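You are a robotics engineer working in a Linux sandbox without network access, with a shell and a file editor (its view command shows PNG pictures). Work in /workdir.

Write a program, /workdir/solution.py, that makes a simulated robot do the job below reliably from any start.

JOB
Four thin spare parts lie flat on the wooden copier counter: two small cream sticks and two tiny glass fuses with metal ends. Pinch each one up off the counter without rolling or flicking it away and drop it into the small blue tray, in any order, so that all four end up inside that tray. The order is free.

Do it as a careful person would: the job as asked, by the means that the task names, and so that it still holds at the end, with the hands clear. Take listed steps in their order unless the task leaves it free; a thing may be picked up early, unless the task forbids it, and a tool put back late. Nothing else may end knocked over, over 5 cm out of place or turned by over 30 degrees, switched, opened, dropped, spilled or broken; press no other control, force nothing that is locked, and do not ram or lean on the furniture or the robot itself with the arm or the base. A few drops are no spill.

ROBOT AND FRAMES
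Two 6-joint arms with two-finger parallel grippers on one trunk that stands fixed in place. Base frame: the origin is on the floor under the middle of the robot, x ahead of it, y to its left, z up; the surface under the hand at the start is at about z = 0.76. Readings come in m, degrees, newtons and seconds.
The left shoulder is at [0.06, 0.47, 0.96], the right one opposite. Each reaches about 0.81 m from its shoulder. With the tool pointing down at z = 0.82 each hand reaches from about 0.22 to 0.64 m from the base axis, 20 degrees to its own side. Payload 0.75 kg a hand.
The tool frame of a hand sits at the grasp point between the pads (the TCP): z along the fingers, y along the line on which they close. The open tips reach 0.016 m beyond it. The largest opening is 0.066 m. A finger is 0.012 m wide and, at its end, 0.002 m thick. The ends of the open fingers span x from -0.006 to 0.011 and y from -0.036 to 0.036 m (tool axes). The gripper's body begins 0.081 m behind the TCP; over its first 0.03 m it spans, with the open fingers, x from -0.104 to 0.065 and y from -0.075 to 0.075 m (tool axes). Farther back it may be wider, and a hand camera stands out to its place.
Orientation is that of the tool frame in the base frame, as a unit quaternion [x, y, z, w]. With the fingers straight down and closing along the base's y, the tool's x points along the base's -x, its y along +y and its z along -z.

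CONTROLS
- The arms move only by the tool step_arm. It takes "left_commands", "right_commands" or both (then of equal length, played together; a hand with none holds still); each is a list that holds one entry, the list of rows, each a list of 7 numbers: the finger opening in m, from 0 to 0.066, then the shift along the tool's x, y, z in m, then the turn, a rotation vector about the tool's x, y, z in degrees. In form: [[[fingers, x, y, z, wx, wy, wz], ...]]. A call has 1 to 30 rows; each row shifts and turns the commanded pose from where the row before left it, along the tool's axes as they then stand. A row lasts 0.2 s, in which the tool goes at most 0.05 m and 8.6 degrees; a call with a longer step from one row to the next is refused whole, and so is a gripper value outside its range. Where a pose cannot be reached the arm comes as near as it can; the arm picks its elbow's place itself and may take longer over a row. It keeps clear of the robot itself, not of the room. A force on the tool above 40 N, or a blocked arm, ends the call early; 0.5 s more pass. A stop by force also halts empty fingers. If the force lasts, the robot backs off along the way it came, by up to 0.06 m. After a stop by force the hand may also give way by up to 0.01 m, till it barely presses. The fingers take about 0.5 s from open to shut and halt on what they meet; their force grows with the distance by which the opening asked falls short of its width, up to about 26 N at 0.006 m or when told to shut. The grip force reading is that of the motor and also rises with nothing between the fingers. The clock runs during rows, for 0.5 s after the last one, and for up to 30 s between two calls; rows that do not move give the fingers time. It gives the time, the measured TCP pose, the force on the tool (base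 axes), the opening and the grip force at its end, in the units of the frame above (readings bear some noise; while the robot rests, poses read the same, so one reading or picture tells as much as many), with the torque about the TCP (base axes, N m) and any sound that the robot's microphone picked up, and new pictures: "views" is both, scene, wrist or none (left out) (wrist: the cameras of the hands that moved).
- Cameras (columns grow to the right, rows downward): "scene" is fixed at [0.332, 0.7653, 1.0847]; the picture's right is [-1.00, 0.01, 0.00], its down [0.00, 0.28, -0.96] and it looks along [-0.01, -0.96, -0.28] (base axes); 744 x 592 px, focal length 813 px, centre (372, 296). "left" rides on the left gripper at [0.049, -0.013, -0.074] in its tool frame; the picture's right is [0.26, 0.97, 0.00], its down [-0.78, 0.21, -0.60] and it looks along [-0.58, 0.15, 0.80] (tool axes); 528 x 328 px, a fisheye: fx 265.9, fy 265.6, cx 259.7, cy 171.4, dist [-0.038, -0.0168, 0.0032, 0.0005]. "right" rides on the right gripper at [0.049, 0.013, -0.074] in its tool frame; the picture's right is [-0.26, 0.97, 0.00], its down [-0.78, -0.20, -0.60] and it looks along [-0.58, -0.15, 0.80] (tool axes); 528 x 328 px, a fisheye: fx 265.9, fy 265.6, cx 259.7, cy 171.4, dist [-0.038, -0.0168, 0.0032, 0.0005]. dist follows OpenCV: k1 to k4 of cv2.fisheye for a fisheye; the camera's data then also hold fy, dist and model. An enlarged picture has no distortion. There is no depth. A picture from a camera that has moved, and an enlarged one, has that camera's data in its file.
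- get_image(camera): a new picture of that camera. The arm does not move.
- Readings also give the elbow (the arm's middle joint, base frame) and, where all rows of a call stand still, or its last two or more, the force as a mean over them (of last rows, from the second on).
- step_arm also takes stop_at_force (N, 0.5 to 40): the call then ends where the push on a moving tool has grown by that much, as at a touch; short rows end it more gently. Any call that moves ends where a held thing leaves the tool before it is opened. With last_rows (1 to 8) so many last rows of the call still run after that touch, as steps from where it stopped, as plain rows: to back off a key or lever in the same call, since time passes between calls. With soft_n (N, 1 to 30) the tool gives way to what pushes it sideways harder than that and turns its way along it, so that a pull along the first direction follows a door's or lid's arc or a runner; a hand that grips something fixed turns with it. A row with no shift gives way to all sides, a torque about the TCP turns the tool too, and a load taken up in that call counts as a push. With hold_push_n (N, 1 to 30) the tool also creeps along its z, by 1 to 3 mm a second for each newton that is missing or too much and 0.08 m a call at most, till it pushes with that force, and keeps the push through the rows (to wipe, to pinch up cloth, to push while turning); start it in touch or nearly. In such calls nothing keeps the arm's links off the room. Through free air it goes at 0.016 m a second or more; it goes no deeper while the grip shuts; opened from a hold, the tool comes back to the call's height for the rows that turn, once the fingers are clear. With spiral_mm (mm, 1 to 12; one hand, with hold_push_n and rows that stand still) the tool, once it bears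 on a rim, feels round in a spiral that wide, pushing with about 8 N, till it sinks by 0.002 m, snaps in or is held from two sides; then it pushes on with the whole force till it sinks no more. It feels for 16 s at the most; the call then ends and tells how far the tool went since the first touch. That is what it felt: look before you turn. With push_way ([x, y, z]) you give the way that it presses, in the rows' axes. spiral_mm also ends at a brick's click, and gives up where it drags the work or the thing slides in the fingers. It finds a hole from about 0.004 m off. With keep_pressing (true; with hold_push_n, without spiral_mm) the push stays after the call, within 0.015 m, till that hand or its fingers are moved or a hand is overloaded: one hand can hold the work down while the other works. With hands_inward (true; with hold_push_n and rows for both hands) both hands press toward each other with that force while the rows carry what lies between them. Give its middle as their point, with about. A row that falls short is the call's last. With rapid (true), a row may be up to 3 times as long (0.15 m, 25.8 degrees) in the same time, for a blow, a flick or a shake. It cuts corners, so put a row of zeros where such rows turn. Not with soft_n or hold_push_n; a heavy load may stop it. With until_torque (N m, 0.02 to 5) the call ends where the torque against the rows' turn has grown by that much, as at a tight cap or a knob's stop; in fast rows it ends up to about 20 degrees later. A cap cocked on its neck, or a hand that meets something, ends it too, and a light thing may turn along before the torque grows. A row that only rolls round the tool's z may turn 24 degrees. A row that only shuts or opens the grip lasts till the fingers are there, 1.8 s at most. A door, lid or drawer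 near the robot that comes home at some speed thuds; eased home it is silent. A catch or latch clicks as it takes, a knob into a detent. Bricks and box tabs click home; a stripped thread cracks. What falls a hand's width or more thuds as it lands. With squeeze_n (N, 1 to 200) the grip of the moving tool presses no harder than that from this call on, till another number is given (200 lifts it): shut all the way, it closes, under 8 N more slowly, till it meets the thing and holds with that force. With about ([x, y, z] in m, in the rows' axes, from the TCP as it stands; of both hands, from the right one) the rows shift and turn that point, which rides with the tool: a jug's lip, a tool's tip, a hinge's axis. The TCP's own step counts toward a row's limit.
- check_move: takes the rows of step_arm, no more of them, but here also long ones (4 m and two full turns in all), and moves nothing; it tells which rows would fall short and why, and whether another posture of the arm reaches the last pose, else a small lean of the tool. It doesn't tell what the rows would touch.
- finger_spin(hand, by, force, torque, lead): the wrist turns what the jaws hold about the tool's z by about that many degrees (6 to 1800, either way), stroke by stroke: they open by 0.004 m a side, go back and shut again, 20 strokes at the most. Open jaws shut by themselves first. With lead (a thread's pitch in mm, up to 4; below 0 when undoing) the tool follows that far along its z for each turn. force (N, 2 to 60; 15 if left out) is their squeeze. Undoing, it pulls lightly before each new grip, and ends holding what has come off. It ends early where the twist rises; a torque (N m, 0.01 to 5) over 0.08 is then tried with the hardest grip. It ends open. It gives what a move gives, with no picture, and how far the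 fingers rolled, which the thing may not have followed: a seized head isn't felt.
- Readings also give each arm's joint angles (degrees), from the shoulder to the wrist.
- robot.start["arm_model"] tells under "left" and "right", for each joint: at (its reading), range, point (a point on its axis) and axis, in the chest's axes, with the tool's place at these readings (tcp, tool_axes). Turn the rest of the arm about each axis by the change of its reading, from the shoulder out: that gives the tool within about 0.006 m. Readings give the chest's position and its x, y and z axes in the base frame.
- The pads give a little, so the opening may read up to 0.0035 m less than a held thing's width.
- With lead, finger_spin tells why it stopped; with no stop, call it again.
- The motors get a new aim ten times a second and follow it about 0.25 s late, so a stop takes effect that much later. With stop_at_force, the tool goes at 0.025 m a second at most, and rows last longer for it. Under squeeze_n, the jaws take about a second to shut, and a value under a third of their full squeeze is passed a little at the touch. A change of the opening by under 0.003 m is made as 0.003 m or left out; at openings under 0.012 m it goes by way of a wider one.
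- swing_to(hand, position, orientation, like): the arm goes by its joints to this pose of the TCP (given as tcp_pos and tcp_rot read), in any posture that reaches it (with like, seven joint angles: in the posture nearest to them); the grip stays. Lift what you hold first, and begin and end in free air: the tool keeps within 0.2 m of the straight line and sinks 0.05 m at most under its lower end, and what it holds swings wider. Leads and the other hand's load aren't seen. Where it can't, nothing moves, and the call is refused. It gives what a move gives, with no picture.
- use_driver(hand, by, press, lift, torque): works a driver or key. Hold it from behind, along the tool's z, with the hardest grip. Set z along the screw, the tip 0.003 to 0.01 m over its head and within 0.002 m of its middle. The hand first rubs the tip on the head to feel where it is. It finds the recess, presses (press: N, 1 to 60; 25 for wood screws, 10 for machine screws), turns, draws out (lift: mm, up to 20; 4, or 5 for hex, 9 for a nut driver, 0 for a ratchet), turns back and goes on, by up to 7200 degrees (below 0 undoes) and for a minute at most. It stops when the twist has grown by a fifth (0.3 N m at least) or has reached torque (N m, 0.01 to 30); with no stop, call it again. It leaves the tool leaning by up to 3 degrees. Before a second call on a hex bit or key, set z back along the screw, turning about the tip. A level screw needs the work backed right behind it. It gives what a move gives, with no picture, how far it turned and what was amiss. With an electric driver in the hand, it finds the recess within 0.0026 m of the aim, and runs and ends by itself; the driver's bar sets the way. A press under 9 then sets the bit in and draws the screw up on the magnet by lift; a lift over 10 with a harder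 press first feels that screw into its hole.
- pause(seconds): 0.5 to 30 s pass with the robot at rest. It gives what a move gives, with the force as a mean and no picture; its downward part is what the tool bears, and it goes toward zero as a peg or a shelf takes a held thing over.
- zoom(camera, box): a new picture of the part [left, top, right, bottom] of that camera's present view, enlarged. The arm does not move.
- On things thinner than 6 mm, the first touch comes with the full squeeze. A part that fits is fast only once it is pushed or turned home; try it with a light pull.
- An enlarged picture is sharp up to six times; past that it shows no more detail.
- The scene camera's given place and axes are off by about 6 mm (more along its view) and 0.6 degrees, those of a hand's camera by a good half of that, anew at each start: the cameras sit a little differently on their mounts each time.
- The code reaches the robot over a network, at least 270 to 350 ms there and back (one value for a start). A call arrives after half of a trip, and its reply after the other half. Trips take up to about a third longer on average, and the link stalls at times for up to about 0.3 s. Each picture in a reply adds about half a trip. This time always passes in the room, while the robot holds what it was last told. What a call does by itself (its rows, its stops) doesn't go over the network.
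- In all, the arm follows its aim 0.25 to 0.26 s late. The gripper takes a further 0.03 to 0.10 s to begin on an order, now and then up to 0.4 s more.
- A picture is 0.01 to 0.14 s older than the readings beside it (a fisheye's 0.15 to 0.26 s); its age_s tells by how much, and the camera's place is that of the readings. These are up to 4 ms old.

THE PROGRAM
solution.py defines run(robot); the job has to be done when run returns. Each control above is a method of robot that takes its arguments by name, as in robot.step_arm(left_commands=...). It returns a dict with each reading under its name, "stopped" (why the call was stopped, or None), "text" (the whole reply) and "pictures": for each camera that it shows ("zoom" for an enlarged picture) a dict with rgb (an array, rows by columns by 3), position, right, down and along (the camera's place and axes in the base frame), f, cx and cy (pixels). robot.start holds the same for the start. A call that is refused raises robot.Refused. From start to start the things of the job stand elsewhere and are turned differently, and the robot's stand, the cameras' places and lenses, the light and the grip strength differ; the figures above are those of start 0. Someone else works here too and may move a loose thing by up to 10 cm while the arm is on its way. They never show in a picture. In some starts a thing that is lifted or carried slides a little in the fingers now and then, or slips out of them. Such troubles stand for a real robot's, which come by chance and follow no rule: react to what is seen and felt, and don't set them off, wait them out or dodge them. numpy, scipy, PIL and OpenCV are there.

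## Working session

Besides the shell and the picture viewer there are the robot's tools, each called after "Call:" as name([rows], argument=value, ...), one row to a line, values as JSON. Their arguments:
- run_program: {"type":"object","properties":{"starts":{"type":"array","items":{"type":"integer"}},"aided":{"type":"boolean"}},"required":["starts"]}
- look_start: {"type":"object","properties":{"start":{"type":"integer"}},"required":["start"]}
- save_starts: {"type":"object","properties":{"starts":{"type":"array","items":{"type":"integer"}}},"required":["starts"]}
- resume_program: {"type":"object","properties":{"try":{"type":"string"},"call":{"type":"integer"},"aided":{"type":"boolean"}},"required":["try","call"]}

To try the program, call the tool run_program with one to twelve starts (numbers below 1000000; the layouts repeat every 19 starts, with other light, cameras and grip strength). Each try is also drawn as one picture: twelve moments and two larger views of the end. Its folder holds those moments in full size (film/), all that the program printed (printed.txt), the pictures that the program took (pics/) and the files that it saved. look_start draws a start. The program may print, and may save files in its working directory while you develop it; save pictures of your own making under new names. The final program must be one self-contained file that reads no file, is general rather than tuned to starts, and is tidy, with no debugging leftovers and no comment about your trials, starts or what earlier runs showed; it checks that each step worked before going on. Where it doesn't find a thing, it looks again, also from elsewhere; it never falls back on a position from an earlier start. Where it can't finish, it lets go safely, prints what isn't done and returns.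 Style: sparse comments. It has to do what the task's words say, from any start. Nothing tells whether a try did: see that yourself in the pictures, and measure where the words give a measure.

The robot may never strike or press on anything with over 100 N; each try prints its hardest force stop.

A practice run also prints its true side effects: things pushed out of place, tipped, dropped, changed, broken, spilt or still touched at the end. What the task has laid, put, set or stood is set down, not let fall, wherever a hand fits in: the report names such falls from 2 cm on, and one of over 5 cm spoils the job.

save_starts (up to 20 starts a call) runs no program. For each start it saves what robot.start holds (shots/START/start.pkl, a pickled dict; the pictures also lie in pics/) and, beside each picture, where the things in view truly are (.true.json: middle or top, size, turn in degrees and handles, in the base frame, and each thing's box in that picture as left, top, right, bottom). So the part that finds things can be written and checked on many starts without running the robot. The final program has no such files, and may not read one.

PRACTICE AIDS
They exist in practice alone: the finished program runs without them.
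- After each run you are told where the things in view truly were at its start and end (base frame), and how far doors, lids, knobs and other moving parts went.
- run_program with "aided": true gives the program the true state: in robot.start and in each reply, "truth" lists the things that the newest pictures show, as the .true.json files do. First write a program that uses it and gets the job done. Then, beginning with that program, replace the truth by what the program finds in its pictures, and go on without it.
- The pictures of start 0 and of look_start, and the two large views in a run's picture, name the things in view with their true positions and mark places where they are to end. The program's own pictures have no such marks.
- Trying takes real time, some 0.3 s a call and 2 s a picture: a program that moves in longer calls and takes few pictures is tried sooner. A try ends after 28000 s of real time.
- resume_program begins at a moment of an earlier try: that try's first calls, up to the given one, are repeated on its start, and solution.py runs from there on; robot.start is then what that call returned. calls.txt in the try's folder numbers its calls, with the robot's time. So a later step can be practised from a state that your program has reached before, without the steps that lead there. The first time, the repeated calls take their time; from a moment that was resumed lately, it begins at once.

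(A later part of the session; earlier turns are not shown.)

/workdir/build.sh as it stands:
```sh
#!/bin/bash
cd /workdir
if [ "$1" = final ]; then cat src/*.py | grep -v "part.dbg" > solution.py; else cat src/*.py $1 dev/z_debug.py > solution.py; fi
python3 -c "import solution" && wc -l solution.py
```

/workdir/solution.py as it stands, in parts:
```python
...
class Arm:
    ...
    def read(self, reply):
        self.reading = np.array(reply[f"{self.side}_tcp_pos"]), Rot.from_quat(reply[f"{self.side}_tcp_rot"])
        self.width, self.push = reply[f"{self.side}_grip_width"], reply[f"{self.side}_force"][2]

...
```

View /workdir/pics/m1.png

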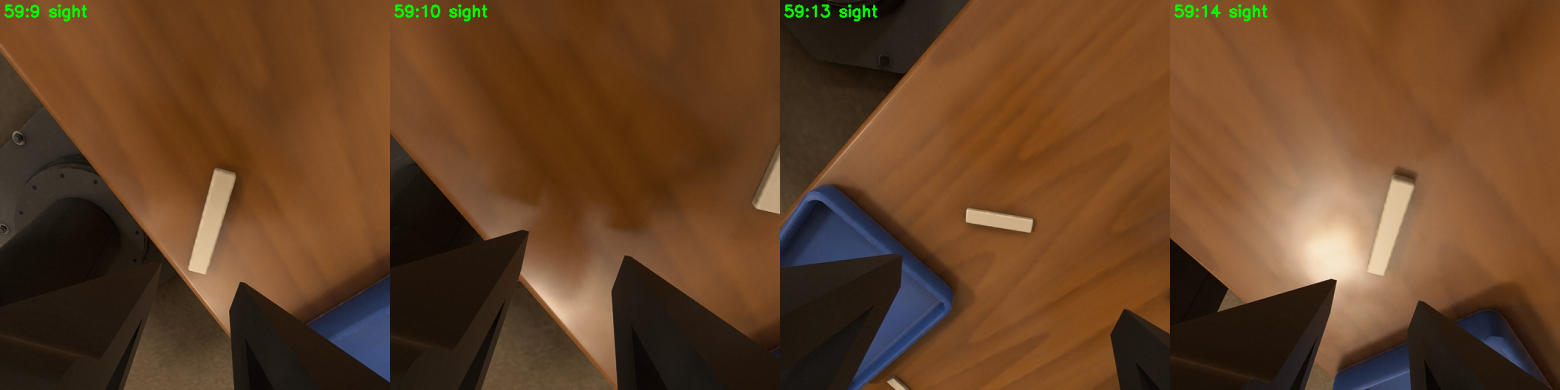

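```bash
cd /workdir; ./build.sh final; cp solution.py dev/final_020.py; md5sum solution.py; awk 'length>120{print FILENAME": "FNR": "length}' solution.py; grep -n "dbg\|open(\|pickle\|truth\|imwrite\|import " solution.py; grep -n "#" solution.py; python3 -m pyflakes solution.py 2>&1 | head; python3 - <<'E'
import ast,re
s=open('/workdir/solution.py').read()
t=ast.parse(s)
names=[n.name for n in ast.walk(t) if isinstance(n,(ast.FunctionDef,ast.ClassDef))]
names+=[x.id for n in t.body if isinstance(n,ast.Assign) for tt in n.targets for x in ast.walk(tt) if isinstance(x,ast.Name)]
print([n for n in set(names) if len(re.findall(r'\b'+n+r'\b',s))<2])
for n in (2001,2002,2003,2004,2005,2006,2007,2008,2009,2010,2011,2012): print(n,n%19,end=' | ')
E
```

```text
1105 solution.py
6145f60ed24afec60d2c5959e7e3fc26  solution.py
6:from contextlib import suppress
7:from dataclasses import dataclass
8:from itertools import product
10:import cv2
11:import numpy as np
12:from scipy.ndimage import binary_erosion, distance_transform_edt
13:from scipy.optimize import least_squares
14:from scipy.spatial.transform import Rotation as Rot
29:# How far each joint rests from its command after rising and after falling, and the least turn back that counts.
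33:# Round by round: where the left hand hovers to search (x, y, height, yaw), and how doubtful a find may be.
39:# Heights that a thing beside a part may have, and how likely each one is taken to be.
285:    # Seen aslant, the near end face adds to the length; metal ends may mirror the wood and be lost.
801:        cost += 0.015 * shortfall(sight[:, -1, 2] - COUNTER, 0.063) ** 2  # a low camera misjudges the range
979:            with suppress(Setback):  # glare or the hand's own shadow may hide the part here
python3.13: No module named pyflakes
[]
2001 6 | 2002 7 | 2003 8 | 2004 9 | 2005 10 | 2006 11 | 2007 12 | 2008 13 | 2009 14 | 2010 15 | 2011 16 | 2012 17 | 
```

Call:
run_program(starts=[2007,2008,2009,2010,2011,2012,2013,2014,2015,2016,2017,2018])

```text
start 2007: the program ran to its end; ended at 241 s after 139 calls; force stops 0; side effects: none; picture: runs/020_start2007/film.png
truly, at the start (base frame, m): bridge saddle middle [0.431, 0.209, 0.762], turned 90.0 degrees; label dish top [0.477, 0.034, 0.764], turned -120.0 degrees; bridge saddle middle [0.612, -0.123, 0.762], turned -60.0 degrees; glass fuse middle [0.561, 0.147, 0.763], turned 96.0 degrees; glass fuse middle [0.589, -0.238, 0.763], turned 35.0 degrees; rubber stamp middle [0.58, -0.32, 0.799], turned -90.0 degrees; label dish middle [0.477, 0.034, 0.77], turned -120.0 degrees; index card middle [0.48, -0.43, 0.761], turned -90.0 degrees; card in a pouch middle [0.5, 0.35, 0.761], turned -87.0 degrees
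truly, at the end (base frame, m): bridge saddle middle [0.479, 0.058, 0.766], turned 62.0 degrees; label dish top [0.477, 0.034, 0.764], turned -120.0 degrees; bridge saddle middle [0.471, 0.028, 0.766], turned -44.0 degrees; glass fuse middle [0.474, 0.009, 0.767], turned 106.0 degrees; glass fuse middle [0.486, 0.072, 0.767], turned 69.0 degrees; card in a pouch middle [0.5, 0.35, 0.761], turned -87.0 degrees; index card middle [0.48, -0.43, 0.761], turned -90.0 degrees; rubber stamp middle [0.58, -0.32, 0.799], turned -90.0 degrees; card in a pouch middle [0.5, 0.52, 0.761], turned -90.0 degrees; label dish middle [0.477, 0.034, 0.77], turned -120.0 degrees
truly, parts that move: comb punch lever turns from 0 (shut) to 60 (open) degrees: -0 at the start, -0 to -0 on the way, -0 at the end; pouch press power switch turns from 0 (shut) to 46 (open) degrees: -0 at the start, -0 to -0 on the way, -0 at the end; pouch press lid turns from 0 (shut) to 85 (open) degrees: -0 at the start, -0 to -0 on the way, -0 at the end
All parts are in the tray.

start 2008: the program ran to its end; ended at 240 s after 135 calls; force stops 0; side effects: none; picture: runs/020_start2008/film.png
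truly, at the start (base frame, m): bridge saddle middle [0.489, 0.095, 0.762], turned -11.0 degrees; label dish top [0.443, -0.058, 0.764], turned -1.0 degrees; bridge saddle middle [0.422, -0.12, 0.762], turned -107.0 degrees; glass fuse middle [0.479, 0.136, 0.763], turned -52.0 degrees; glass fuse middle [0.362, -0.149, 0.763], turned -5.0 degrees; label dish middle [0.443, -0.058, 0.77], turned -1.0 degrees; rubber stamp middle [0.48, -0.32, 0.799], turned -90.0 degrees; card in a pouch middle [0.4, 0.35, 0.761], turned -87.0 degrees; comb punch lever middle [0.729, 0.07, 1.026], turned to -0.0 degrees (shut 0.0, open 60.0); index card middle [0.38, -0.43, 0.761], turned -90.0 degrees
truly, at the end (base frame, m): bridge saddle middle [0.432, -0.053, 0.766], turned -29.0 degrees; label dish top [0.44, -0.054, 0.764], turned 0.0 degrees; bridge saddle middle [0.401, -0.053, 0.766], turned -21.0 degrees; glass fuse middle [0.449, -0.066, 0.767], turned -66.0 degrees; glass fuse middle [0.461, -0.043, 0.767], turned 114.0 degrees; card in a pouch middle [0.4, 0.35, 0.761], turned -87.0 degrees; rubber stamp middle [0.48, -0.32, 0.799], turned -90.0 degrees; index card middle [0.38, -0.43, 0.761], turned -90.0 degrees; card in a pouch middle [0.4, 0.52, 0.761], turned -90.0 degrees; pouch press power switch middle [0.525, 0.5, 0.787], turned to -0.0 degrees (shut 0.0, open 46.0); pouch press lid middle [0.656, 0.44, 0.855], turned to -0.0 degrees (shut 0.0, open 85.0); label dish middle [0.44, -0.054, 0.77], turned 0.0 degrees; pouch press middle [0.659, 0.44, 0.81], turned -90.0 degrees; copier copy button middle [0.377, 0.73, 1.004], slid to -0.0 (shut 0.0, open 0.003); pupil tray middle [0.7, -0.36, 0.78], turned -90.0 degrees
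truly, parts that move: comb punch lever turns from 0 (shut) to 60 (open) degrees: -0 at the start, -0 to -0 on the way, -0 at the end; pouch press power switch turns from 0 (shut) to 46 (open) degrees: -0 at the start, -0 to -0 on the way, -0 at the end; pouch press lid turns from 0 (shut) to 85 (open) degrees: -0 at the start, -0 to -0 on the way, -0 at the end; copier copy button slides from 0 (shut) to 3 (open) mm: -0 at the start, -0 to -0 on the way, -0 at the end
All parts are in the tray.

start 2009: the program ran to its end; ended at 279 s after 158 calls; force stops 0; side effects: none; picture: runs/020_start2009/film.png
truly, at the start (base frame, m): bridge saddle middle [0.379, 0.081, 0.762], turned -16.0 degrees; label dish top [0.499, -0.005, 0.764], turned -7.0 degrees; bridge saddle middle [0.481, -0.123, 0.762], turned -51.0 degrees; glass fuse middle [0.395, 0.168, 0.763], turned -81.0 degrees; glass fuse middle [0.572, -0.125, 0.763], turned -156.0 degrees; card in a pouch middle [0.45, 0.35, 0.761], turned -87.0 degrees; label dish middle [0.499, -0.005, 0.77], turned -7.0 degrees; rubber stamp middle [0.53, -0.32, 0.799], turned -90.0 degrees; comb punch lever middle [0.779, 0.07, 1.026], turned to -0.0 degrees (shut 0.0, open 60.0); index card middle [0.43, -0.43, 0.761], turned -90.0 degrees; card in a pouch middle [0.45, 0.52, 0.761], turned -90.0 degrees; pouch press power switch middle [0.575, 0.5, 0.787], turned to -0.0 degrees (shut 0.0, open 46.0); pouch press lid middle [0.706, 0.44, 0.855], turned to -0.0 degrees (shut 0.0, open 85.0); comb punch middle [0.73, 0.07, 0.81], turned -90.0 degrees
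truly, at the end (base frame, m): bridge saddle middle [0.489, 0.009, 0.766], turned -20.0 degrees; label dish top [0.498, -0.005, 0.764], turned -7.0 degrees; bridge saddle middle [0.51, -0.016, 0.766], turned 10.0 degrees; glass fuse middle [0.471, -0.023, 0.767], turned -79.0 degrees; glass fuse middle [0.53, -0.02, 0.767], turned -167.0 degrees; card in a pouch middle [0.45, 0.35, 0.761], turned -87.0 degrees; index card middle [0.43, -0.43, 0.761], turned -90.0 degrees; rubber stamp middle [0.53, -0.32, 0.799], turned -90.0 degrees; card in a pouch middle [0.45, 0.52, 0.761], turned -90.0 degrees; pouch press power switch middle [0.575, 0.5, 0.787], turned to -0.0 degrees (shut 0.0, open 46.0); copier copy button middle [0.427, 0.73, 1.004], slid to -0.0 (shut 0.0, open 0.003); pouch press lid middle [0.706, 0.44, 0.855], turned to -0.0 degrees (shut 0.0, open 85.0); label dish middle [0.498, -0.005, 0.77], turned -7.0 degrees; pouch press middle [0.709, 0.44, 0.81], turned -90.0 degrees
truly, parts that move: comb punch lever turns from 0 (shut) to 60 (open) degrees: -0 at the start, -0 to -0 on the way, -0 at the end; pouch press power switch turns from 0 (shut) to 46 (open) degrees: -0 at the start, -0 to -0 on the way, -0 at the end; pouch press lid turns from 0 (shut) to 85 (open) degrees: -0 at the start, -0 to -0 on the way, -0 at the end; copier copy button slides from 0 (shut) to 3 (open) mm: -0 at the start, -0 to -0 on the way, -0 at the end
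Setback: the part isn't where it was seen
Setback: the part isn't where it was seen
All parts are in the tray.

start 2010: the program ran to its end; ended at 262 s after 144 calls; force stops 0; side effects: none; picture: runs/020_start2010/film.png
truly, at the start (base frame, m): bridge saddle middle [0.485, 0.165, 0.762], turned -164.0 degrees; label dish top [0.464, -0.107, 0.764], turned 89.0 degrees; bridge saddle middle [0.34, -0.107, 0.762], turned 135.0 degrees; glass fuse middle [0.416, 0.168, 0.763], turned 143.0 degrees; glass fuse middle [0.356, -0.21, 0.763], turned 162.0 degrees; label dish middle [0.464, -0.107, 0.77], turned 89.0 degrees; card in a pouch middle [0.4, 0.3, 0.761], turned -87.0 degrees; rubber stamp middle [0.48, -0.37, 0.799], turned -90.0 degrees; card in a pouch middle [0.4, 0.47, 0.761], turned -90.0 degrees; index card middle [0.38, -0.48, 0.761], turned -90.0 degrees; comb punch lever middle [0.729, 0.02, 1.026], turned to -0.0 degrees (shut 0.0, open 60.0); pouch press power switch middle [0.525, 0.45, 0.787], turned to -0.0 degrees (shut 0.0, open 46.0); pouch press lid middle [0.656, 0.39, 0.855], turned to -0.0 degrees (shut 0.0, open 85.0)
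truly, at the end (base frame, m): bridge saddle middle [0.464, -0.085, 0.766], turned -179.0 degrees; label dish top [0.463, -0.106, 0.764], turned 89.0 degrees; bridge saddle middle [0.465, -0.131, 0.766], turned 135.0 degrees; glass fuse middle [0.486, -0.088, 0.767], turned 8.0 degrees; glass fuse middle [0.449, -0.118, 0.767], turned -76.0 degrees; card in a pouch middle [0.4, 0.3, 0.761], turned -87.0 degrees; rubber stamp middle [0.48, -0.37, 0.799], turned -90.0 degrees; index card middle [0.38, -0.48, 0.761], turned -90.0 degrees; card in a pouch middle [0.4, 0.47, 0.761], turned -90.0 degrees; pouch press power switch middle [0.525, 0.45, 0.787], turned to -0.0 degrees (shut 0.0, open 46.0); copier copy button middle [0.377, 0.68, 1.004], slid to -0.0 (shut 0.0, open 0.003); label dish middle [0.463, -0.106, 0.77], turned 89.0 degrees; pouch press lid middle [0.656, 0.39, 0.855], turned to -0.0 degrees (shut 0.0, open 85.0); pouch press middle [0.659, 0.39, 0.81], turned -90.0 degrees; pupil tray middle [0.7, -0.41, 0.78], turned -90.0 degrees
truly, parts that move: comb punch lever turns from 0 (shut) to 60 (open) degrees: -0 at the start, -0 to -0 on the way, -0 at the end; pouch press power switch turns from 0 (shut) to 46 (open) degrees: -0 at the start, -0 to -0 on the way, -0 at the end; pouch press lid turns from 0 (shut) to 85 (open) degrees: -0 at the start, -0 to -0 on the way, -0 at the end; copier copy button slides from 0 (shut) to 3 (open) mm: -0 at the start, -0 to -0 on the way, -0 at the end
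Setback: the part isn't where it was seen
All parts are in the tray.

start 2011: the program ran to its end; ended at 237 s after 135 calls; force stops 0; side effects: none; picture: runs/020_start2011/film.png
truly, at the start (base frame, m): bridge saddle middle [0.325, 0.153, 0.762], turned -7.0 degrees; label dish top [0.344, 0.009, 0.764], turned -164.0 degrees; bridge saddle middle [0.477, -0.142, 0.762], turned 83.0 degrees; glass fuse middle [0.471, 0.256, 0.763], turned 164.0 degrees; glass fuse middle [0.544, -0.14, 0.763], turned -109.0 degrees; label dish middle [0.344, 0.009, 0.77], turned -164.0 degrees; card in a pouch middle [0.4, 0.4, 0.761], turned -87.0 degrees; rubber stamp middle [0.48, -0.27, 0.799], turned -90.0 degrees; comb punch lever middle [0.729, 0.12, 1.026], turned to -0.0 degrees (shut 0.0, open 60.0); index card middle [0.38, -0.38, 0.761], turned -90.0 degrees
truly, at the end (base frame, m): bridge saddle middle [0.337, 0.004, 0.766], turned 31.0 degrees; label dish top [0.344, 0.009, 0.764], turned -164.0 degrees; bridge saddle middle [0.325, -0.008, 0.766], turned 40.0 degrees; glass fuse middle [0.352, 0.024, 0.767], turned -2.0 degrees; glass fuse middle [0.373, 0.008, 0.767], turned -167.0 degrees; index card middle [0.38, -0.38, 0.761], turned -90.0 degrees; card in a pouch middle [0.4, 0.4, 0.761], turned -87.0 degrees; rubber stamp middle [0.48, -0.27, 0.799], turned -90.0 degrees; card in a pouch middle [0.4, 0.57, 0.761], turned -90.0 degrees; pouch press power switch middle [0.525, 0.55, 0.787], turned to -0.0 degrees (shut 0.0, open 46.0); pouch press lid middle [0.656, 0.49, 0.855], turned to -0.0 degrees (shut 0.0, open 85.0); label dish middle [0.344, 0.009, 0.77], turned -164.0 degrees; pouch press middle [0.659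, 0.49, 0.81], turned -90.0 degrees; pupil tray middle [0.7, -0.31, 0.78], turned -90.0 degrees
truly, parts that move: comb punch lever turns from 0 (shut) to 60 (open) degrees: -0 at the start, -0 to -0 on the way, -0 at the end; pouch press power switch turns from 0 (shut) to 46 (open) degrees: -0 at the start, -0 to -0 on the way, -0 at the end; pouch press lid turns from 0 (shut) to 85 (open) degrees: -0 at the start, -0 to -0 on the way, -0 at the end
All parts are in the tray.

start 2012: the program ran to its end; ended at 254 s after 141 calls; force stops 0; side effects: none; picture: runs/020_start2012/film.png
truly, at the start (base frame, m): bridge saddle middle [0.568, 0.234, 0.762], turned 60.0 degrees; label dish top [0.461, 0.004, 0.764], turned -84.0 degrees; bridge saddle middle [0.34, -0.127, 0.762], turned 8.0 degrees; glass fuse middle [0.404, 0.163, 0.763], turned -112.0 degrees; glass fuse middle [0.497, -0.173, 0.763], turned 126.0 degrees; rubber stamp middle [0.53, -0.27, 0.799], turned -90.0 degrees; label dish middle [0.461, 0.004, 0.77], turned -84.0 degrees; index card middle [0.43, -0.38, 0.761], turned -90.0 degrees; card in a pouch middle [0.45, 0.4, 0.761], turned -87.0 degrees; comb punch lever middle [0.779, 0.12, 1.026], turned to -0.0 degrees (shut 0.0, open 60.0); card in a pouch middle [0.45, 0.57, 0.761], turned -90.0 degrees
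truly, at the end (base frame, m): bridge saddle middle [0.459, 0.021, 0.766], turned 43.0 degrees; label dish top [0.461, 0.0, 0.764], turned -84.0 degrees; bridge saddle middle [0.462, -0.024, 0.766], turned 23.0 degrees; glass fuse middle [0.449, 0.01, 0.767], turned -111.0 degrees; glass fuse middle [0.487, 0.004, 0.767], turned -8.0 degrees; index card middle [0.43, -0.38, 0.761], turned -90.0 degrees; card in a pouch middle [0.45, 0.4, 0.761], turned -87.0 degrees; rubber stamp middle [0.53, -0.27, 0.799], turned -90.0 degrees; card in a pouch middle [0.45, 0.57, 0.761], turned -90.0 degrees; pouch press power switch middle [0.575, 0.55, 0.787], turned to -0.0 degrees (shut 0.0, open 46.0); label dish middle [0.461, 0.0, 0.77], turned -84.0 degrees; pouch press lid middle [0.706, 0.49, 0.855], turned to -0.0 degrees (shut 0.0, open 85.0)
truly, parts that move: comb punch lever turns from 0 (shut) to 60 (open) degrees: -0 at the start, -0 to -0 on the way, -0 at the end; pouch press power switch turns from 0 (shut) to 46 (open) degrees: -0 at the start, -0 to -0 on the way, -0 at the end; pouch press lid turns from 0 (shut) to 85 (open) degrees: -0 at the start, -0 to -0 on the way, -0 at the end
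Setback: the part isn't where it was seen
All parts are in the tray.

start 2013: the program ran to its end; ended at 235 s after 138 calls; force stops 0; side effects: none; picture: runs/020_start2013/film.png
truly, at the start (base frame, m): bridge saddle middle [0.472, 0.128, 0.762], turned -158.0 degrees; label dish top [0.415, 0.017, 0.764], turned -20.0 degrees; bridge saddle middle [0.503, -0.234, 0.762], turned 92.0 degrees; glass fuse middle [0.352, 0.195, 0.763], turned 119.0 degrees; glass fuse middle [0.346, -0.144, 0.763], turned 17.0 degrees; label dish middle [0.415, 0.017, 0.77], turned -20.0 degrees; card in a pouch middle [0.4, 0.35, 0.761], turned -87.0 degrees; rubber stamp middle [0.48, -0.32, 0.799], turned -90.0 degrees; comb punch lever middle [0.729, 0.07, 1.026], turned to -0.0 degrees (shut 0.0, open 60.0); index card middle [0.38, -0.43, 0.761], turned -90.0 degrees
truly, at the end (base frame, m): bridge saddle middle [0.397, 0.036, 0.766], turned -174.0 degrees; label dish top [0.415, 0.017, 0.764], turned -20.0 degrees; bridge saddle middle [0.383, 0.015, 0.766], turned -180.0 degrees; glass fuse middle [0.429, 0.024, 0.767], turned 31.0 degrees; glass fuse middle [0.408, 0.006, 0.767], turned -13.0 degrees; card in a pouch middle [0.4, 0.35, 0.761], turned -87.0 degrees; rubber stamp middle [0.48, -0.32, 0.799], turned -90.0 degrees; index card middle [0.38, -0.43, 0.761], turned -90.0 degrees; card in a pouch middle [0.4, 0.52, 0.761], turned -90.0 degrees; pouch press lid middle [0.656, 0.44, 0.855], turned to -0.0 degrees (shut 0.0, open 85.0); pouch press middle [0.659, 0.44, 0.81], turned -90.0 degrees; label dish middle [0.415, 0.017, 0.77], turned -20.0 degrees; pupil tray middle [0.7, -0.36, 0.78], turned -90.0 degrees
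truly, parts that move: comb punch lever turns from 0 (shut) to 60 (open) degrees: -0 at the start, -0 to -0 on the way, -0 at the end; pouch press lid turns from 0 (shut) to 85 (open) degrees: -0 at the start, -0 to -0 on the way, -0 at the end
All parts are in the tray.

start 2014: the program ran to its end; ended at 229 s after 134 calls; force stops 0; side effects: none; picture: runs/020_start2014/film.png
truly, at the start (base frame, m): bridge saddle middle [0.53, 0.192, 0.762], turned 154.0 degrees; label dish top [0.415, 0.057, 0.764], turned 11.0 degrees; bridge saddle middle [0.48, -0.275, 0.762], turned -46.0 degrees; glass fuse middle [0.371, 0.22, 0.763], turned 166.0 degrees; glass fuse middle [0.413, -0.113, 0.763], turned 40.0 degrees; rubber stamp middle [0.53, -0.32, 0.799], turned -90.0 degrees; label dish middle [0.415, 0.057, 0.77], turned 11.0 degrees; card in a pouch middle [0.45, 0.35, 0.761], turned -87.0 degrees; index card middle [0.43, -0.43, 0.761], turned -90.0 degrees; card in a pouch middle [0.45, 0.52, 0.761], turned -90.0 degrees; pouch press lid middle [0.706, 0.44, 0.855], turned to -0.0 degrees (shut 0.0, open 85.0); comb punch lever middle [0.779, 0.07, 1.026], turned to -0.0 degrees (shut 0.0, open 60.0)
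truly, at the end (base frame, m): bridge saddle middle [0.404, 0.054, 0.766], turned -177.0 degrees; label dish top [0.415, 0.057, 0.764], turned 11.0 degrees; bridge saddle middle [0.431, 0.046, 0.766], turned 32.0 degrees; glass fuse middle [0.439, 0.075, 0.767], turned -164.0 degrees; glass fuse middle [0.388, 0.074, 0.767], turned -69.0 degrees; card in a pouch middle [0.45, 0.35, 0.761], turned -87.0 degrees; index card middle [0.43, -0.43, 0.761], turned -90.0 degrees; rubber stamp middle [0.53, -0.32, 0.799], turned -90.0 degrees; card in a pouch middle [0.45, 0.52, 0.761], turned -90.0 degrees; label dish middle [0.415, 0.057, 0.77], turned 11.0 degrees; copier copy button middle [0.427, 0.73, 1.004], slid to -0.0 (shut 0.0, open 0.003); pouch press lid middle [0.706, 0.44, 0.855], turned to -0.0 degrees (shut 0.0, open 85.0); pouch press middle [0.709, 0.44, 0.81], turned -90.0 degrees
truly, parts that move: pouch press lid turns from 0 (shut) to 85 (open) degrees: -0 at the start, -0 to -0 on the way, -0 at the end; comb punch lever turns from 0 (shut) to 60 (open) degrees: -0 at the start, -0 to -0 on the way, -0 at the end; copier copy button slides from 0 (shut) to 3 (open) mm: -0 at the start, -0 to -0 on the way, -0 at the end; pouch press power switch turns from 0 (shut) to 46 (open) degrees: -0 at the start, -0 to -0 on the way, -0 at the end
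All parts are in the tray.

start 2015: the simulator could not run this start; take another

start 2016: the program ran to its end; ended at 253 s after 138 calls; force stops 0; side effects: none; picture: runs/020_start2016/film.png
truly, at the start (base frame, m): bridge saddle middle [0.358, 0.043, 0.762], turned 130.0 degrees; label dish top [0.393, -0.083, 0.764], turned -85.0 degrees; bridge saddle middle [0.481, -0.118, 0.762], turned 83.0 degrees; glass fuse middle [0.542, 0.101, 0.763], turned -101.0 degrees; glass fuse middle [0.49, -0.248, 0.763], turned -34.0 degrees; rubber stamp middle [0.53, -0.37, 0.799], turned -90.0 degrees; label dish middle [0.393, -0.083, 0.77], turned -85.0 degrees; index card middle [0.43, -0.48, 0.761], turned -90.0 degrees; card in a pouch middle [0.45, 0.3, 0.761], turned -87.0 degrees
truly, at the end (base frame, m): bridge saddle middle [0.394, -0.072, 0.766], turned 116.0 degrees; label dish top [0.393, -0.081, 0.764], turned -86.0 degrees; bridge saddle middle [0.38, -0.06, 0.766], turned 114.0 degrees; glass fuse middle [0.385, -0.114, 0.767], turned -103.0 degrees; glass fuse middle [0.401, -0.096, 0.767], turned -116.0 degrees; card in a pouch middle [0.45, 0.3, 0.761], turned -87.0 degrees; rubber stamp middle [0.53, -0.37, 0.799], turned -90.0 degrees; index card middle [0.43, -0.48, 0.761], turned -90.0 degrees; card in a pouch middle [0.45, 0.47, 0.761], turned -90.0 degrees; label dish middle [0.393, -0.081, 0.77], turned -86.0 degrees; copier copy button middle [0.427, 0.68, 1.004], slid to -0.0 (shut 0.0, open 0.003); pouch press lid middle [0.706, 0.39, 0.855], turned to -0.0 degrees (shut 0.0, open 85.0); pouch press middle [0.709, 0.39, 0.81], turned -90.0 degrees
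truly, parts that move: copier copy button slides from 0 (shut) to 3 (open) mm: -0 at the start, -0 to -0 on the way, -0 at the end; pouch press lid turns from 0 (shut) to 85 (open) degrees: -0 at the start, -0 to -0 on the way, -0 at the end; comb punch lever turns from 0 (shut) to 60 (open) degrees: -0 at the start, -0 to -0 on the way, -0 at the end; pouch press power switch turns from 0 (shut) to 46 (open) degrees: -0 at the start, -0 to -0 on the way, -0 at the end
All parts are in the tray.

start 2017: the program ran to its end; ended at 226 s after 132 calls; force stops 0; side effects: none; picture: runs/020_start2017/film.png
truly, at the start (base frame, m): bridge saddle middle [0.401, 0.302, 0.762], turned 160.0 degrees; label dish top [0.408, 0.088, 0.764], turned -119.0 degrees; bridge saddle middle [0.492, -0.131, 0.762], turned -137.0 degrees; glass fuse middle [0.451, 0.276, 0.763], turned -16.0 degrees; glass fuse middle [0.452, -0.049, 0.763], turned 128.0 degrees; label dish middle [0.408, 0.088, 0.77], turned -119.0 degrees; rubber stamp middle [0.48, -0.27, 0.799], turned -90.0 degrees; card in a pouch middle [0.4, 0.4, 0.761], turned -87.0 degrees; comb punch lever middle [0.729, 0.12, 1.026], turned to -0.0 degrees (shut 0.0, open 60.0); index card middle [0.38, -0.38, 0.761], turned -90.0 degrees
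truly, at the end (base frame, m): bridge saddle middle [0.395, 0.084, 0.766], turned -154.0 degrees; label dish top [0.408, 0.088, 0.764], turned -119.0 degrees; bridge saddle middle [0.421, 0.084, 0.766], turned -142.0 degrees; glass fuse middle [0.431, 0.102, 0.767], turned -104.0 degrees; glass fuse middle [0.409, 0.118, 0.767], turned 99.0 degrees; index card middle [0.38, -0.38, 0.761], turned -90.0 degrees; card in a pouch middle [0.4, 0.4, 0.761], turned -87.0 degrees; rubber stamp middle [0.48, -0.27, 0.799], turned -90.0 degrees; card in a pouch middle [0.4, 0.57, 0.761], turned -90.0 degrees; label dish middle [0.408, 0.088, 0.77], turned -119.0 degrees; pouch press lid middle [0.656, 0.49, 0.855], turned to -0.0 degrees (shut 0.0, open 85.0); pouch press middle [0.659, 0.49, 0.81], turned -90.0 degrees; pupil tray middle [0.7, -0.31, 0.78], turned -90.0 degrees; comb punch lever middle [0.729, 0.12, 1.026], turned to -0.0 degrees (shut 0.0, open 60.0)
truly, parts that move: comb punch lever turns from 0 (shut) to 60 (open) degrees: -0 at the start, -0 to -0 on the way, -0 at the end; pouch press power switch turns from 0 (shut) to 46 (open) degrees: -0 at the start, -0 to -0 on the way, -0 at the end; pouch press lid turns from 0 (shut) to 85 (open) degrees: -0 at the start, -0 to -0 on the way, -0 at the end; copier copy button slides from 0 (shut) to 3 (open) mm: -0 at the start, -0 to -0 on the way, -0 at the end
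All parts are in the tray.

start 2018: the program ran to its end; ended at 258 s after 140 calls; force stops 0; side effects: none; picture: runs/020_start2018/film.png
truly, at the start (base frame, m): bridge saddle middle [0.308, -0.017, 0.762], turned 55.0 degrees; label dish top [0.459, -0.009, 0.764], turned 113.0 degrees; bridge saddle middle [0.323, -0.121, 0.762], turned -59.0 degrees; glass fuse middle [0.445, 0.179, 0.763], turned -17.0 degrees; glass fuse middle [0.394, -0.383, 0.763], turned 150.0 degrees; label dish middle [0.459, -0.009, 0.77], turned 113.0 degrees; rubber stamp middle [0.48, -0.37, 0.799], turned -90.0 degrees; card in a pouch middle [0.4, 0.3, 0.761], turned -87.0 degrees; index card middle [0.38, -0.48, 0.761], turned -90.0 degrees; comb punch lever middle [0.729, 0.02, 1.026], turned to -0.0 degrees (shut 0.0, open 60.0); comb punch middle [0.68, 0.02, 0.81], turned -90.0 degrees; pupil tray middle [0.7, -0.41, 0.78], turned -90.0 degrees
truly, at the end (base frame, m): bridge saddle middle [0.45, 0.012, 0.766], turned 28.0 degrees; label dish top [0.459, -0.009, 0.764], turned 113.0 degrees; bridge saddle middle [0.452, -0.024, 0.766], turned -59.0 degrees; glass fuse middle [0.465, -0.045, 0.767], turned -73.0 degrees; glass fuse middle [0.479, 0.014, 0.767], turned -176.0 degrees; card in a pouch middle [0.4, 0.3, 0.761], turned -87.0 degrees; rubber stamp middle [0.48, -0.37, 0.799], turned -90.0 degrees; card in a pouch middle [0.4, 0.47, 0.761], turned -90.0 degrees; index card middle [0.38, -0.48, 0.761], turned -90.0 degrees; pouch press lid middle [0.656, 0.39, 0.855], turned to -0.0 degrees (shut 0.0, open 85.0); pouch press middle [0.659, 0.39, 0.81], turned -90.0 degrees; label dish middle [0.459, -0.009, 0.77], turned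 113.0 degrees; pupil tray middle [0.7, -0.41, 0.78], turned -90.0 degrees
truly, parts that move: comb punch lever turns from 0 (shut) to 60 (open) degrees: -0 at the start, -0 to -0 on the way, -0 at the end; pouch press lid turns from 0 (shut) to 85 (open) degrees: -0 at the start, -0 to -0 on the way, -0 at the end; pouch press power switch turns from 0 (shut) to 46 (open) degrees: -0 at the start, -0 to -0 on the way, -0 at the end
All parts are in the tray.
```

```bash
cd /workdir; md5sum solution.py dev/final_020.py; python3 - <<'E'
import numpy as np
R={
2007:((.477,.034,-120),(.477,.034,-120),[(.479,.058,62),(.471,.028,-44),(.474,.009,106),(.486,.072,69)]),
2008:((.443,-.058,-1),(.44,-.054,0),[(.432,-.053,-29),(.401,-.053,-21),(.449,-.066,-66),(.461,-.043,114)]),
2009:((.499,-.005,-7),(.498,-.005,-7),[(.489,.009,-20),(.51,-.016,10),(.471,-.023,-79),(.53,-.02,-167)]),
2010:((.464,-.107,89),(.463,-.106,89),[(.464,-.085,-179),(.465,-.131,135),(.486,-.088,8),(.449,-.118,-76)]),
2011:((.344,.009,-164),(.344,.009,-164),[(.337,.004,31),(.325,-.008,40),(.352,.024,-2),(.373,.008,-167)]),
2012:((.461,.004,-84),(.461,0,-84),[(.459,.021,43),(.462,-.024,23),(.449,.01,-111),(.487,.004,-8)]),
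2013:((.415,.017,-20),(.415,.017,-20),[(.397,.036,-174),(.383,.015,-180),(.429,.024,31),(.408,.006,-13)]),
2014:((.415,.057,11),(.415,.057,11),[(.404,.054,-177),(.431,.046,32),(.439,.075,-164),(.388,.074,-69)]),
2016:((.393,-.083,-85),(.393,-.081,-86),[(.394,-.072,116),(.38,-.06,114),(.385,-.114,-103),(.401,-.096,-116)]),
2017:((.408,.088,-119),(.408,.088,-119),[(.395,.084,-154),(.421,.084,-142),(.431,.102,-104),(.409,.118,99)]),
2018:((.459,-.009,113),(.459,-.009,113),[(.45,.012,28),(.452,-.024,-59),(.465,-.045,-73),(.479,.014,-176)]),
}
def T(a): a=np.radians(a); return np.array([[np.cos(a),-np.sin(a)],[np.sin(a),np.cos(a)]])
for s,(a,b,P) in R.items():
    m=[]
    for i,p in enumerate(P):
        h=(.02,.004) if i<2 else (.016,.00325)
        c=np.array([[x*h[0],y*h[1]] for x in(-1,1) for y in(-1,1)])@T(p[2]).T+p[:2]
        m.append((np.array([.057,.042])-np.abs((c-b[:2])@T(b[2]))).min()*1000)
    print(s,'tray moved %.1f mm'%(1000*np.hypot(a[0]-b[0],a[1]-b[1])),'corner-to-inner-wall mm',np.round(m))
E
grep -il "left the tool\|isn't held" runs/020_*/printed.txt; cat runs/020_*/printed.txt | sort | uniq -c
```

```text
6145f60ed24afec60d2c5959e7e3fc26  solution.py
6145f60ed24afec60d2c5959e7e3fc26  dev/final_020.py
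2007 tray moved 0.0 mm corner-to-inner-wall mm [15. 19. 18.  3.]
2008 tray moved 5.0 mm corner-to-inner-wall mm [28. -2. 14. 15.]
2009 tray moved 1.0 mm corner-to-inner-wall mm [21. 23.  5.  7.]
2010 tray moved 1.4 mm corner-to-inner-wall mm [21. 15.  3. 21.]
2011 tray moved 0.0 mm corner-to-inner-wall mm [29. 14. 22. 13.]
2012 tray moved 4.0 mm corner-to-inner-wall mm [21. 20. 21. -1.]
2013 tray moved 0.0 mm corner-to-inner-wall mm [14.  7. 16. 24.]
2014 tray moved 0.0 mm corner-to-inner-wall mm [25. 17. 14.  4.]
2016 tray moved 2.0 mm corner-to-inner-wall mm [28. 15.  8. 24.]
2017 tray moved 0.0 mm corner-to-inner-wall mm [18. 17. 17. 16.]
2018 tray moved 0.0 mm corner-to-inner-wall mm [22. 23.  5. -2.]
     11 All parts are in the tray.
      4 Setback: the part isn't where it was seen
```

View /workdir/runs/020_start2008/film.png

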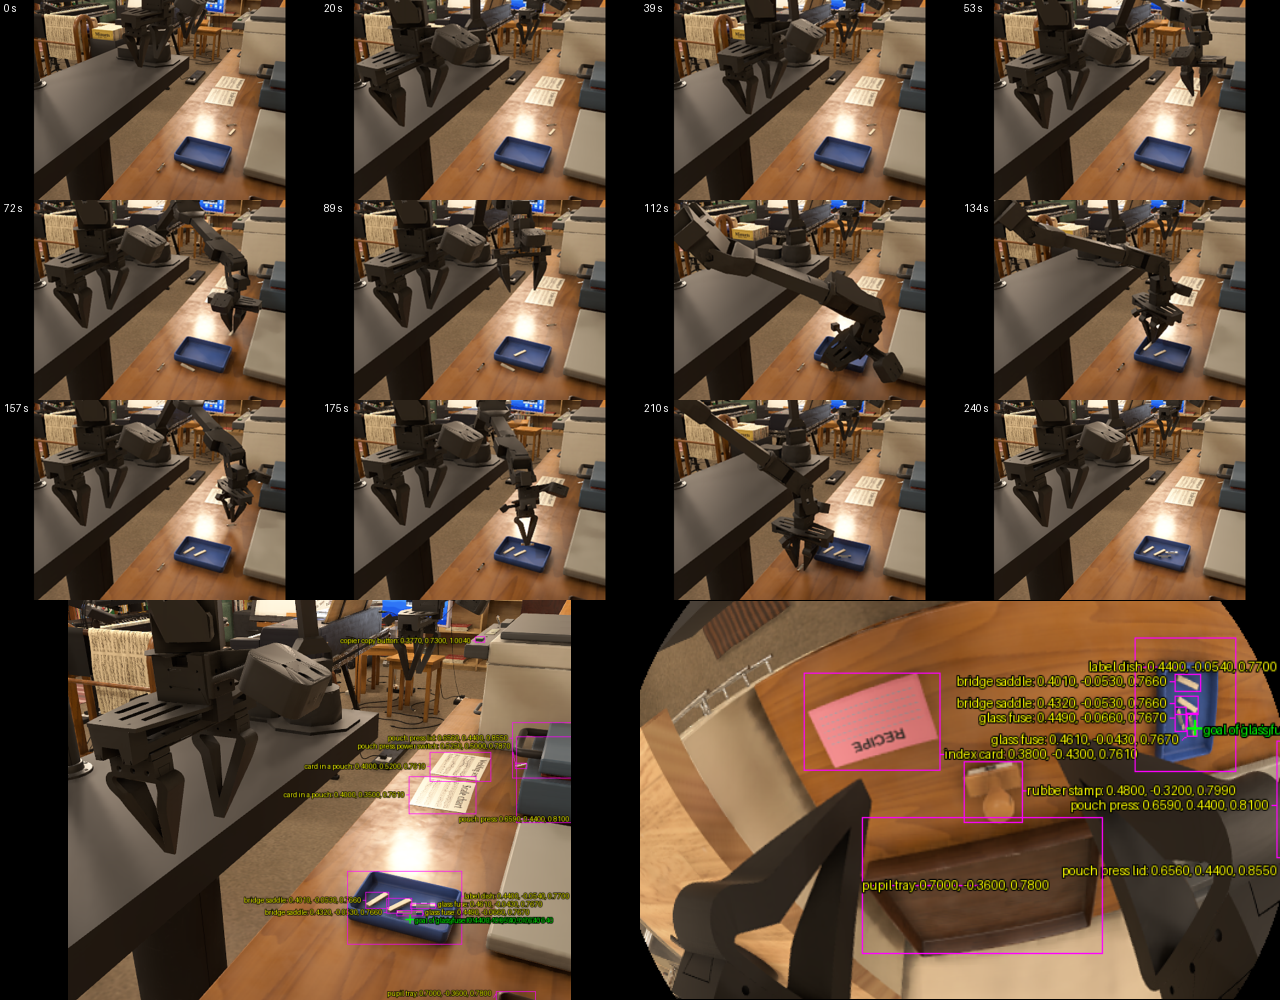

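View /workdir/runs/020_start2012/film.png

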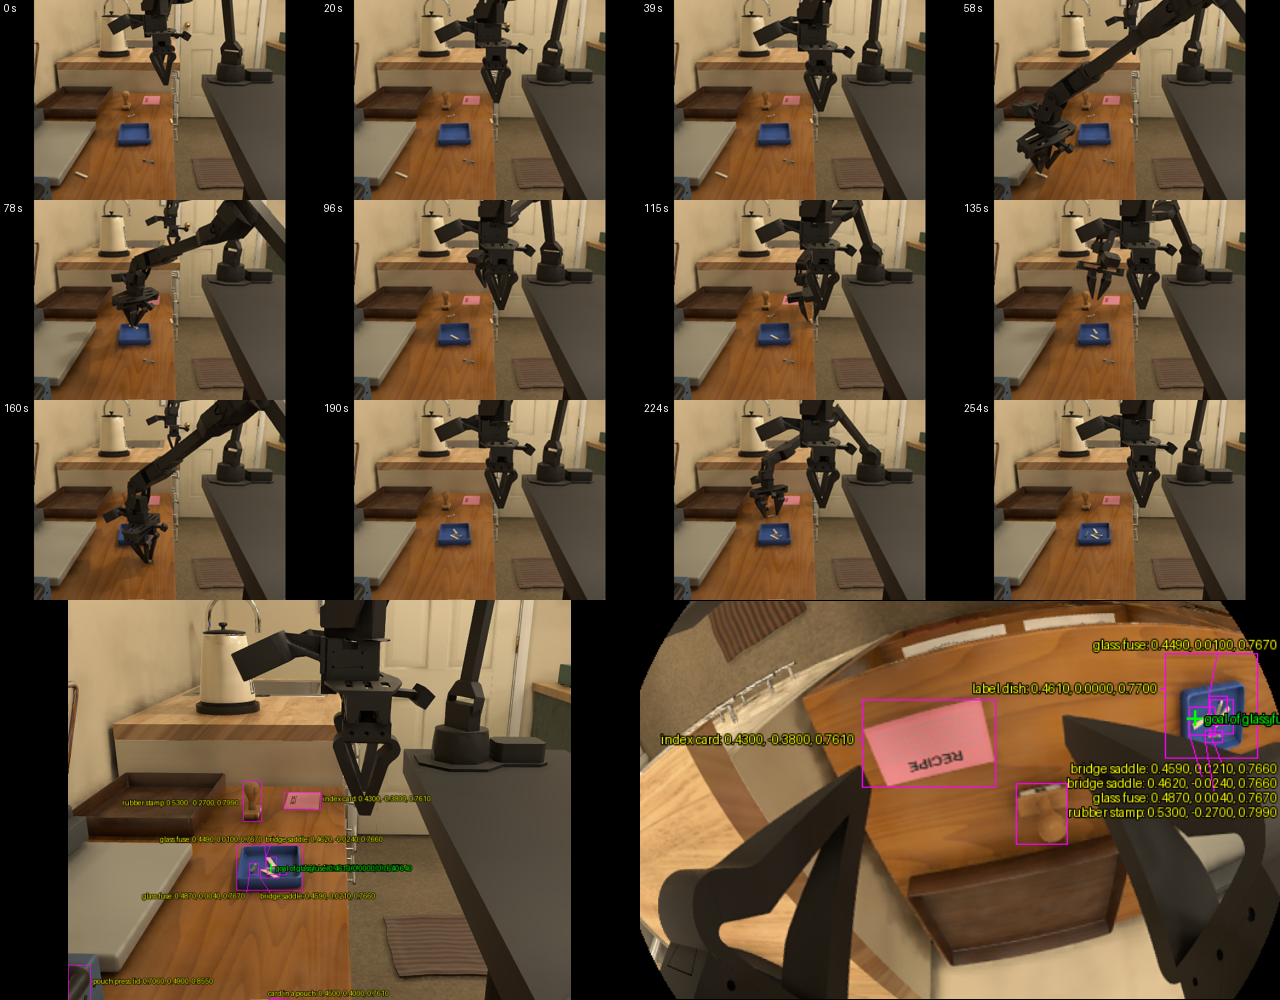

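```bash
cd /workdir; python3 - <<'E'
import glob,cv2,numpy as np
T=[]
for d in sorted(glob.glob('runs/020_start*')):
    f=sorted(x for x in glob.glob(d+'/pics/*') if x.endswith(('.png','.jpg')))
    if not f: continue
    im=cv2.resize(cv2.imread(f[-1]),(400,330)); cv2.putText(im,d[-4:]+' '+f[-1].split('/')[-1],(4,18),0,0.55,(0,255,0),2); T.append(im)
while len(T)%4: T.append(np.zeros_like(T[0]))
cv2.imwrite('pics/end020.png',np.vstack([np.hstack(T[i:i+4]) for i in range(0,len(T),4)]))
E
```

```text
(no output)
```

View /workdir/pics/end020.png

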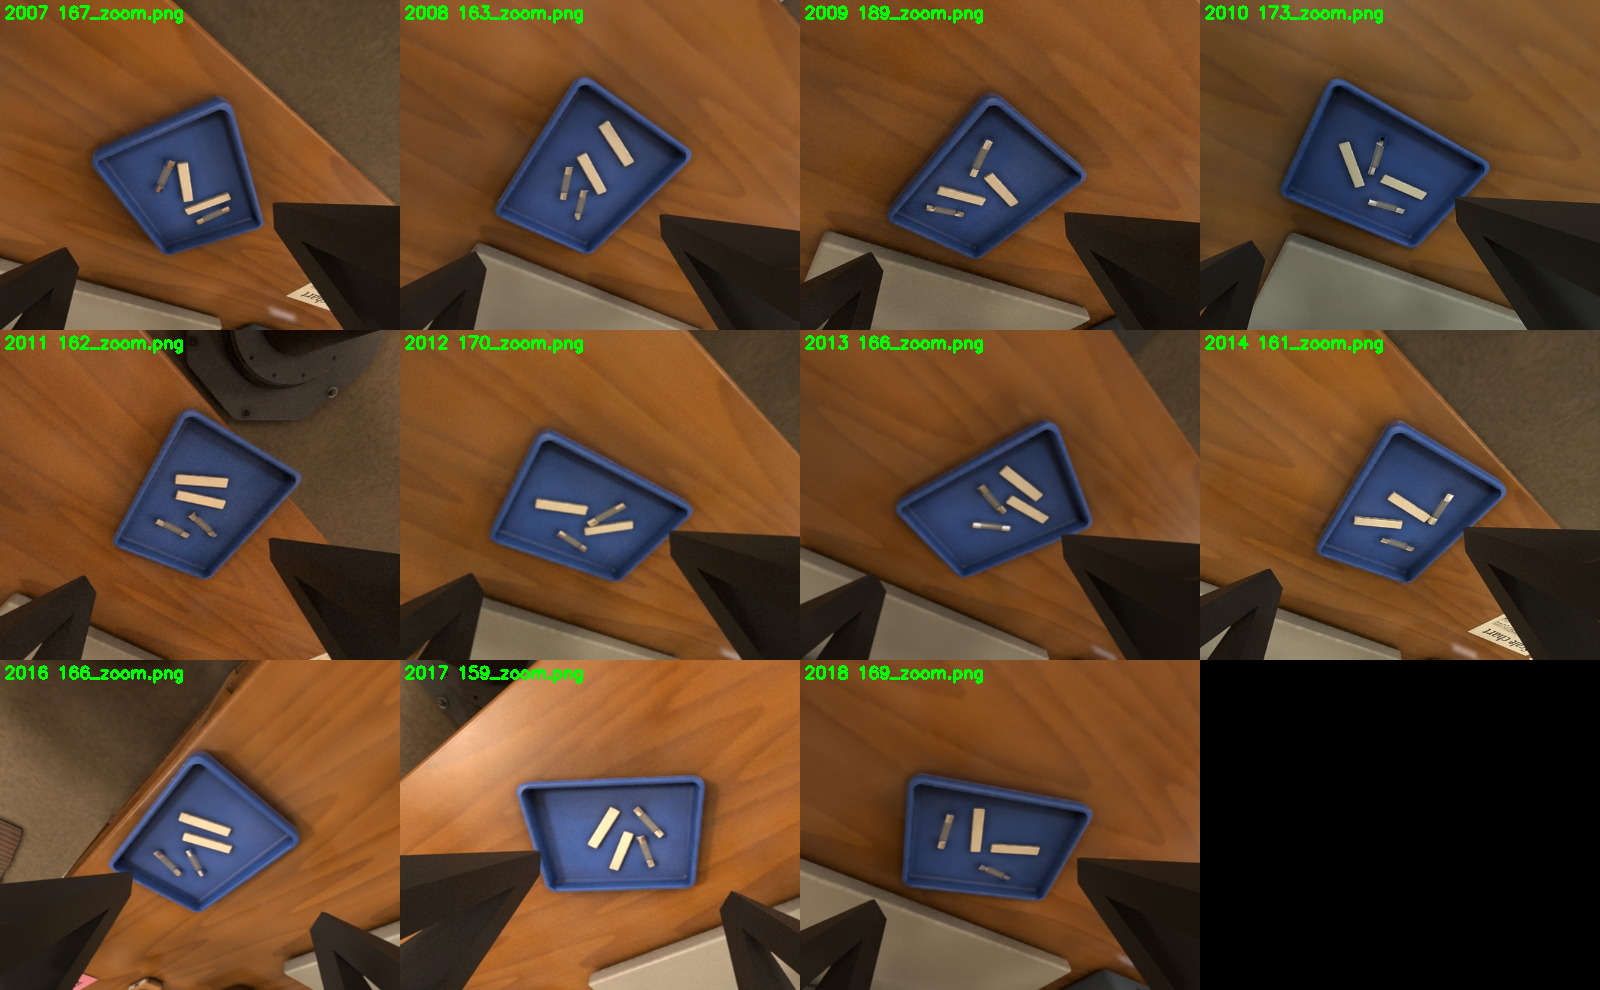

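```bash
cd /workdir; python3 - <<'E'
import numpy as np
R={
2007:((.477,.034,-120),[(.479,.058,62),(.471,.028,-44),(.474,.009,106),(.486,.072,69)]),
2008:((.44,-.054,0),[(.432,-.053,-29),(.401,-.053,-21),(.449,-.066,-66),(.461,-.043,114)]),
2009:((.498,-.005,-7),[(.489,.009,-20),(.51,-.016,10),(.471,-.023,-79),(.53,-.02,-167)]),
2010:((.463,-.106,89),[(.464,-.085,-179),(.465,-.131,135),(.486,-.088,8),(.449,-.118,-76)]),
2011:((.344,.009,-164),[(.337,.004,31),(.325,-.008,40),(.352,.024,-2),(.373,.008,-167)]),
2012:((.461,0,-84),[(.459,.021,43),(.462,-.024,23),(.449,.01,-111),(.487,.004,-8)]),
2013:((.415,.017,-20),[(.397,.036,-174),(.383,.015,-180),(.429,.024,31),(.408,.006,-13)]),
2014:((.415,.057,11),[(.404,.054,-177),(.431,.046,32),(.439,.075,-164),(.388,.074,-69)]),
2016:((.393,-.081,-86),[(.394,-.072,116),(.38,-.06,114),(.385,-.114,-103),(.401,-.096,-116)]),
2017:((.408,.088,-119),[(.395,.084,-154),(.421,.084,-142),(.431,.102,-104),(.409,.118,99)]),
2018:((.459,-.009,113),[(.45,.012,28),(.452,-.024,-59),(.465,-.045,-73),(.479,.014,-176)]),
}
def T(a): a=np.radians(a); return np.array([[np.cos(a),-np.sin(a)],[np.sin(a),np.cos(a)]])
for s,(b,P) in R.items():
    m=[]
    for i,p in enumerate(P):
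        h=(.02,.004) if i<2 else (.016,.00325)
        c=np.array([[x*h[0],y*h[1]] for x in(-1,1) for y in(-1,1)])@T(p[2]+90).T+p[:2]
        m.append((np.array([.057,.042])-np.abs((c-b[:2])@T(b[2]))).min()*1000)
    print(s,np.round(m))
E
md5sum solution.py; grep -c "" solution.py; grep -l "Setback" runs/020_*/printed.txt
```

```text
2007 [12. 28. 19. 14.]
2008 [22.  7. 21. 20.]
2009 [ 9. 12. 13. 15.]
2010 [16. 15. 14. 12.]
2011 [19. 11. 14. 17.]
2012 [18. 13. 15.  9.]
2013 [11.  9. 18. 13.]
2014 [21.  8. 13. 14.]
2016 [20. 10. 15. 20.]
2017 [14.  9. 12. 14.]
2018 [14.  9. 17.  6.]
6145f60ed24afec60d2c5959e7e3fc26  solution.py
1105
runs/020_start2009/printed.txt
runs/020_start2010/printed.txt
runs/020_start2012/printed.txt
```

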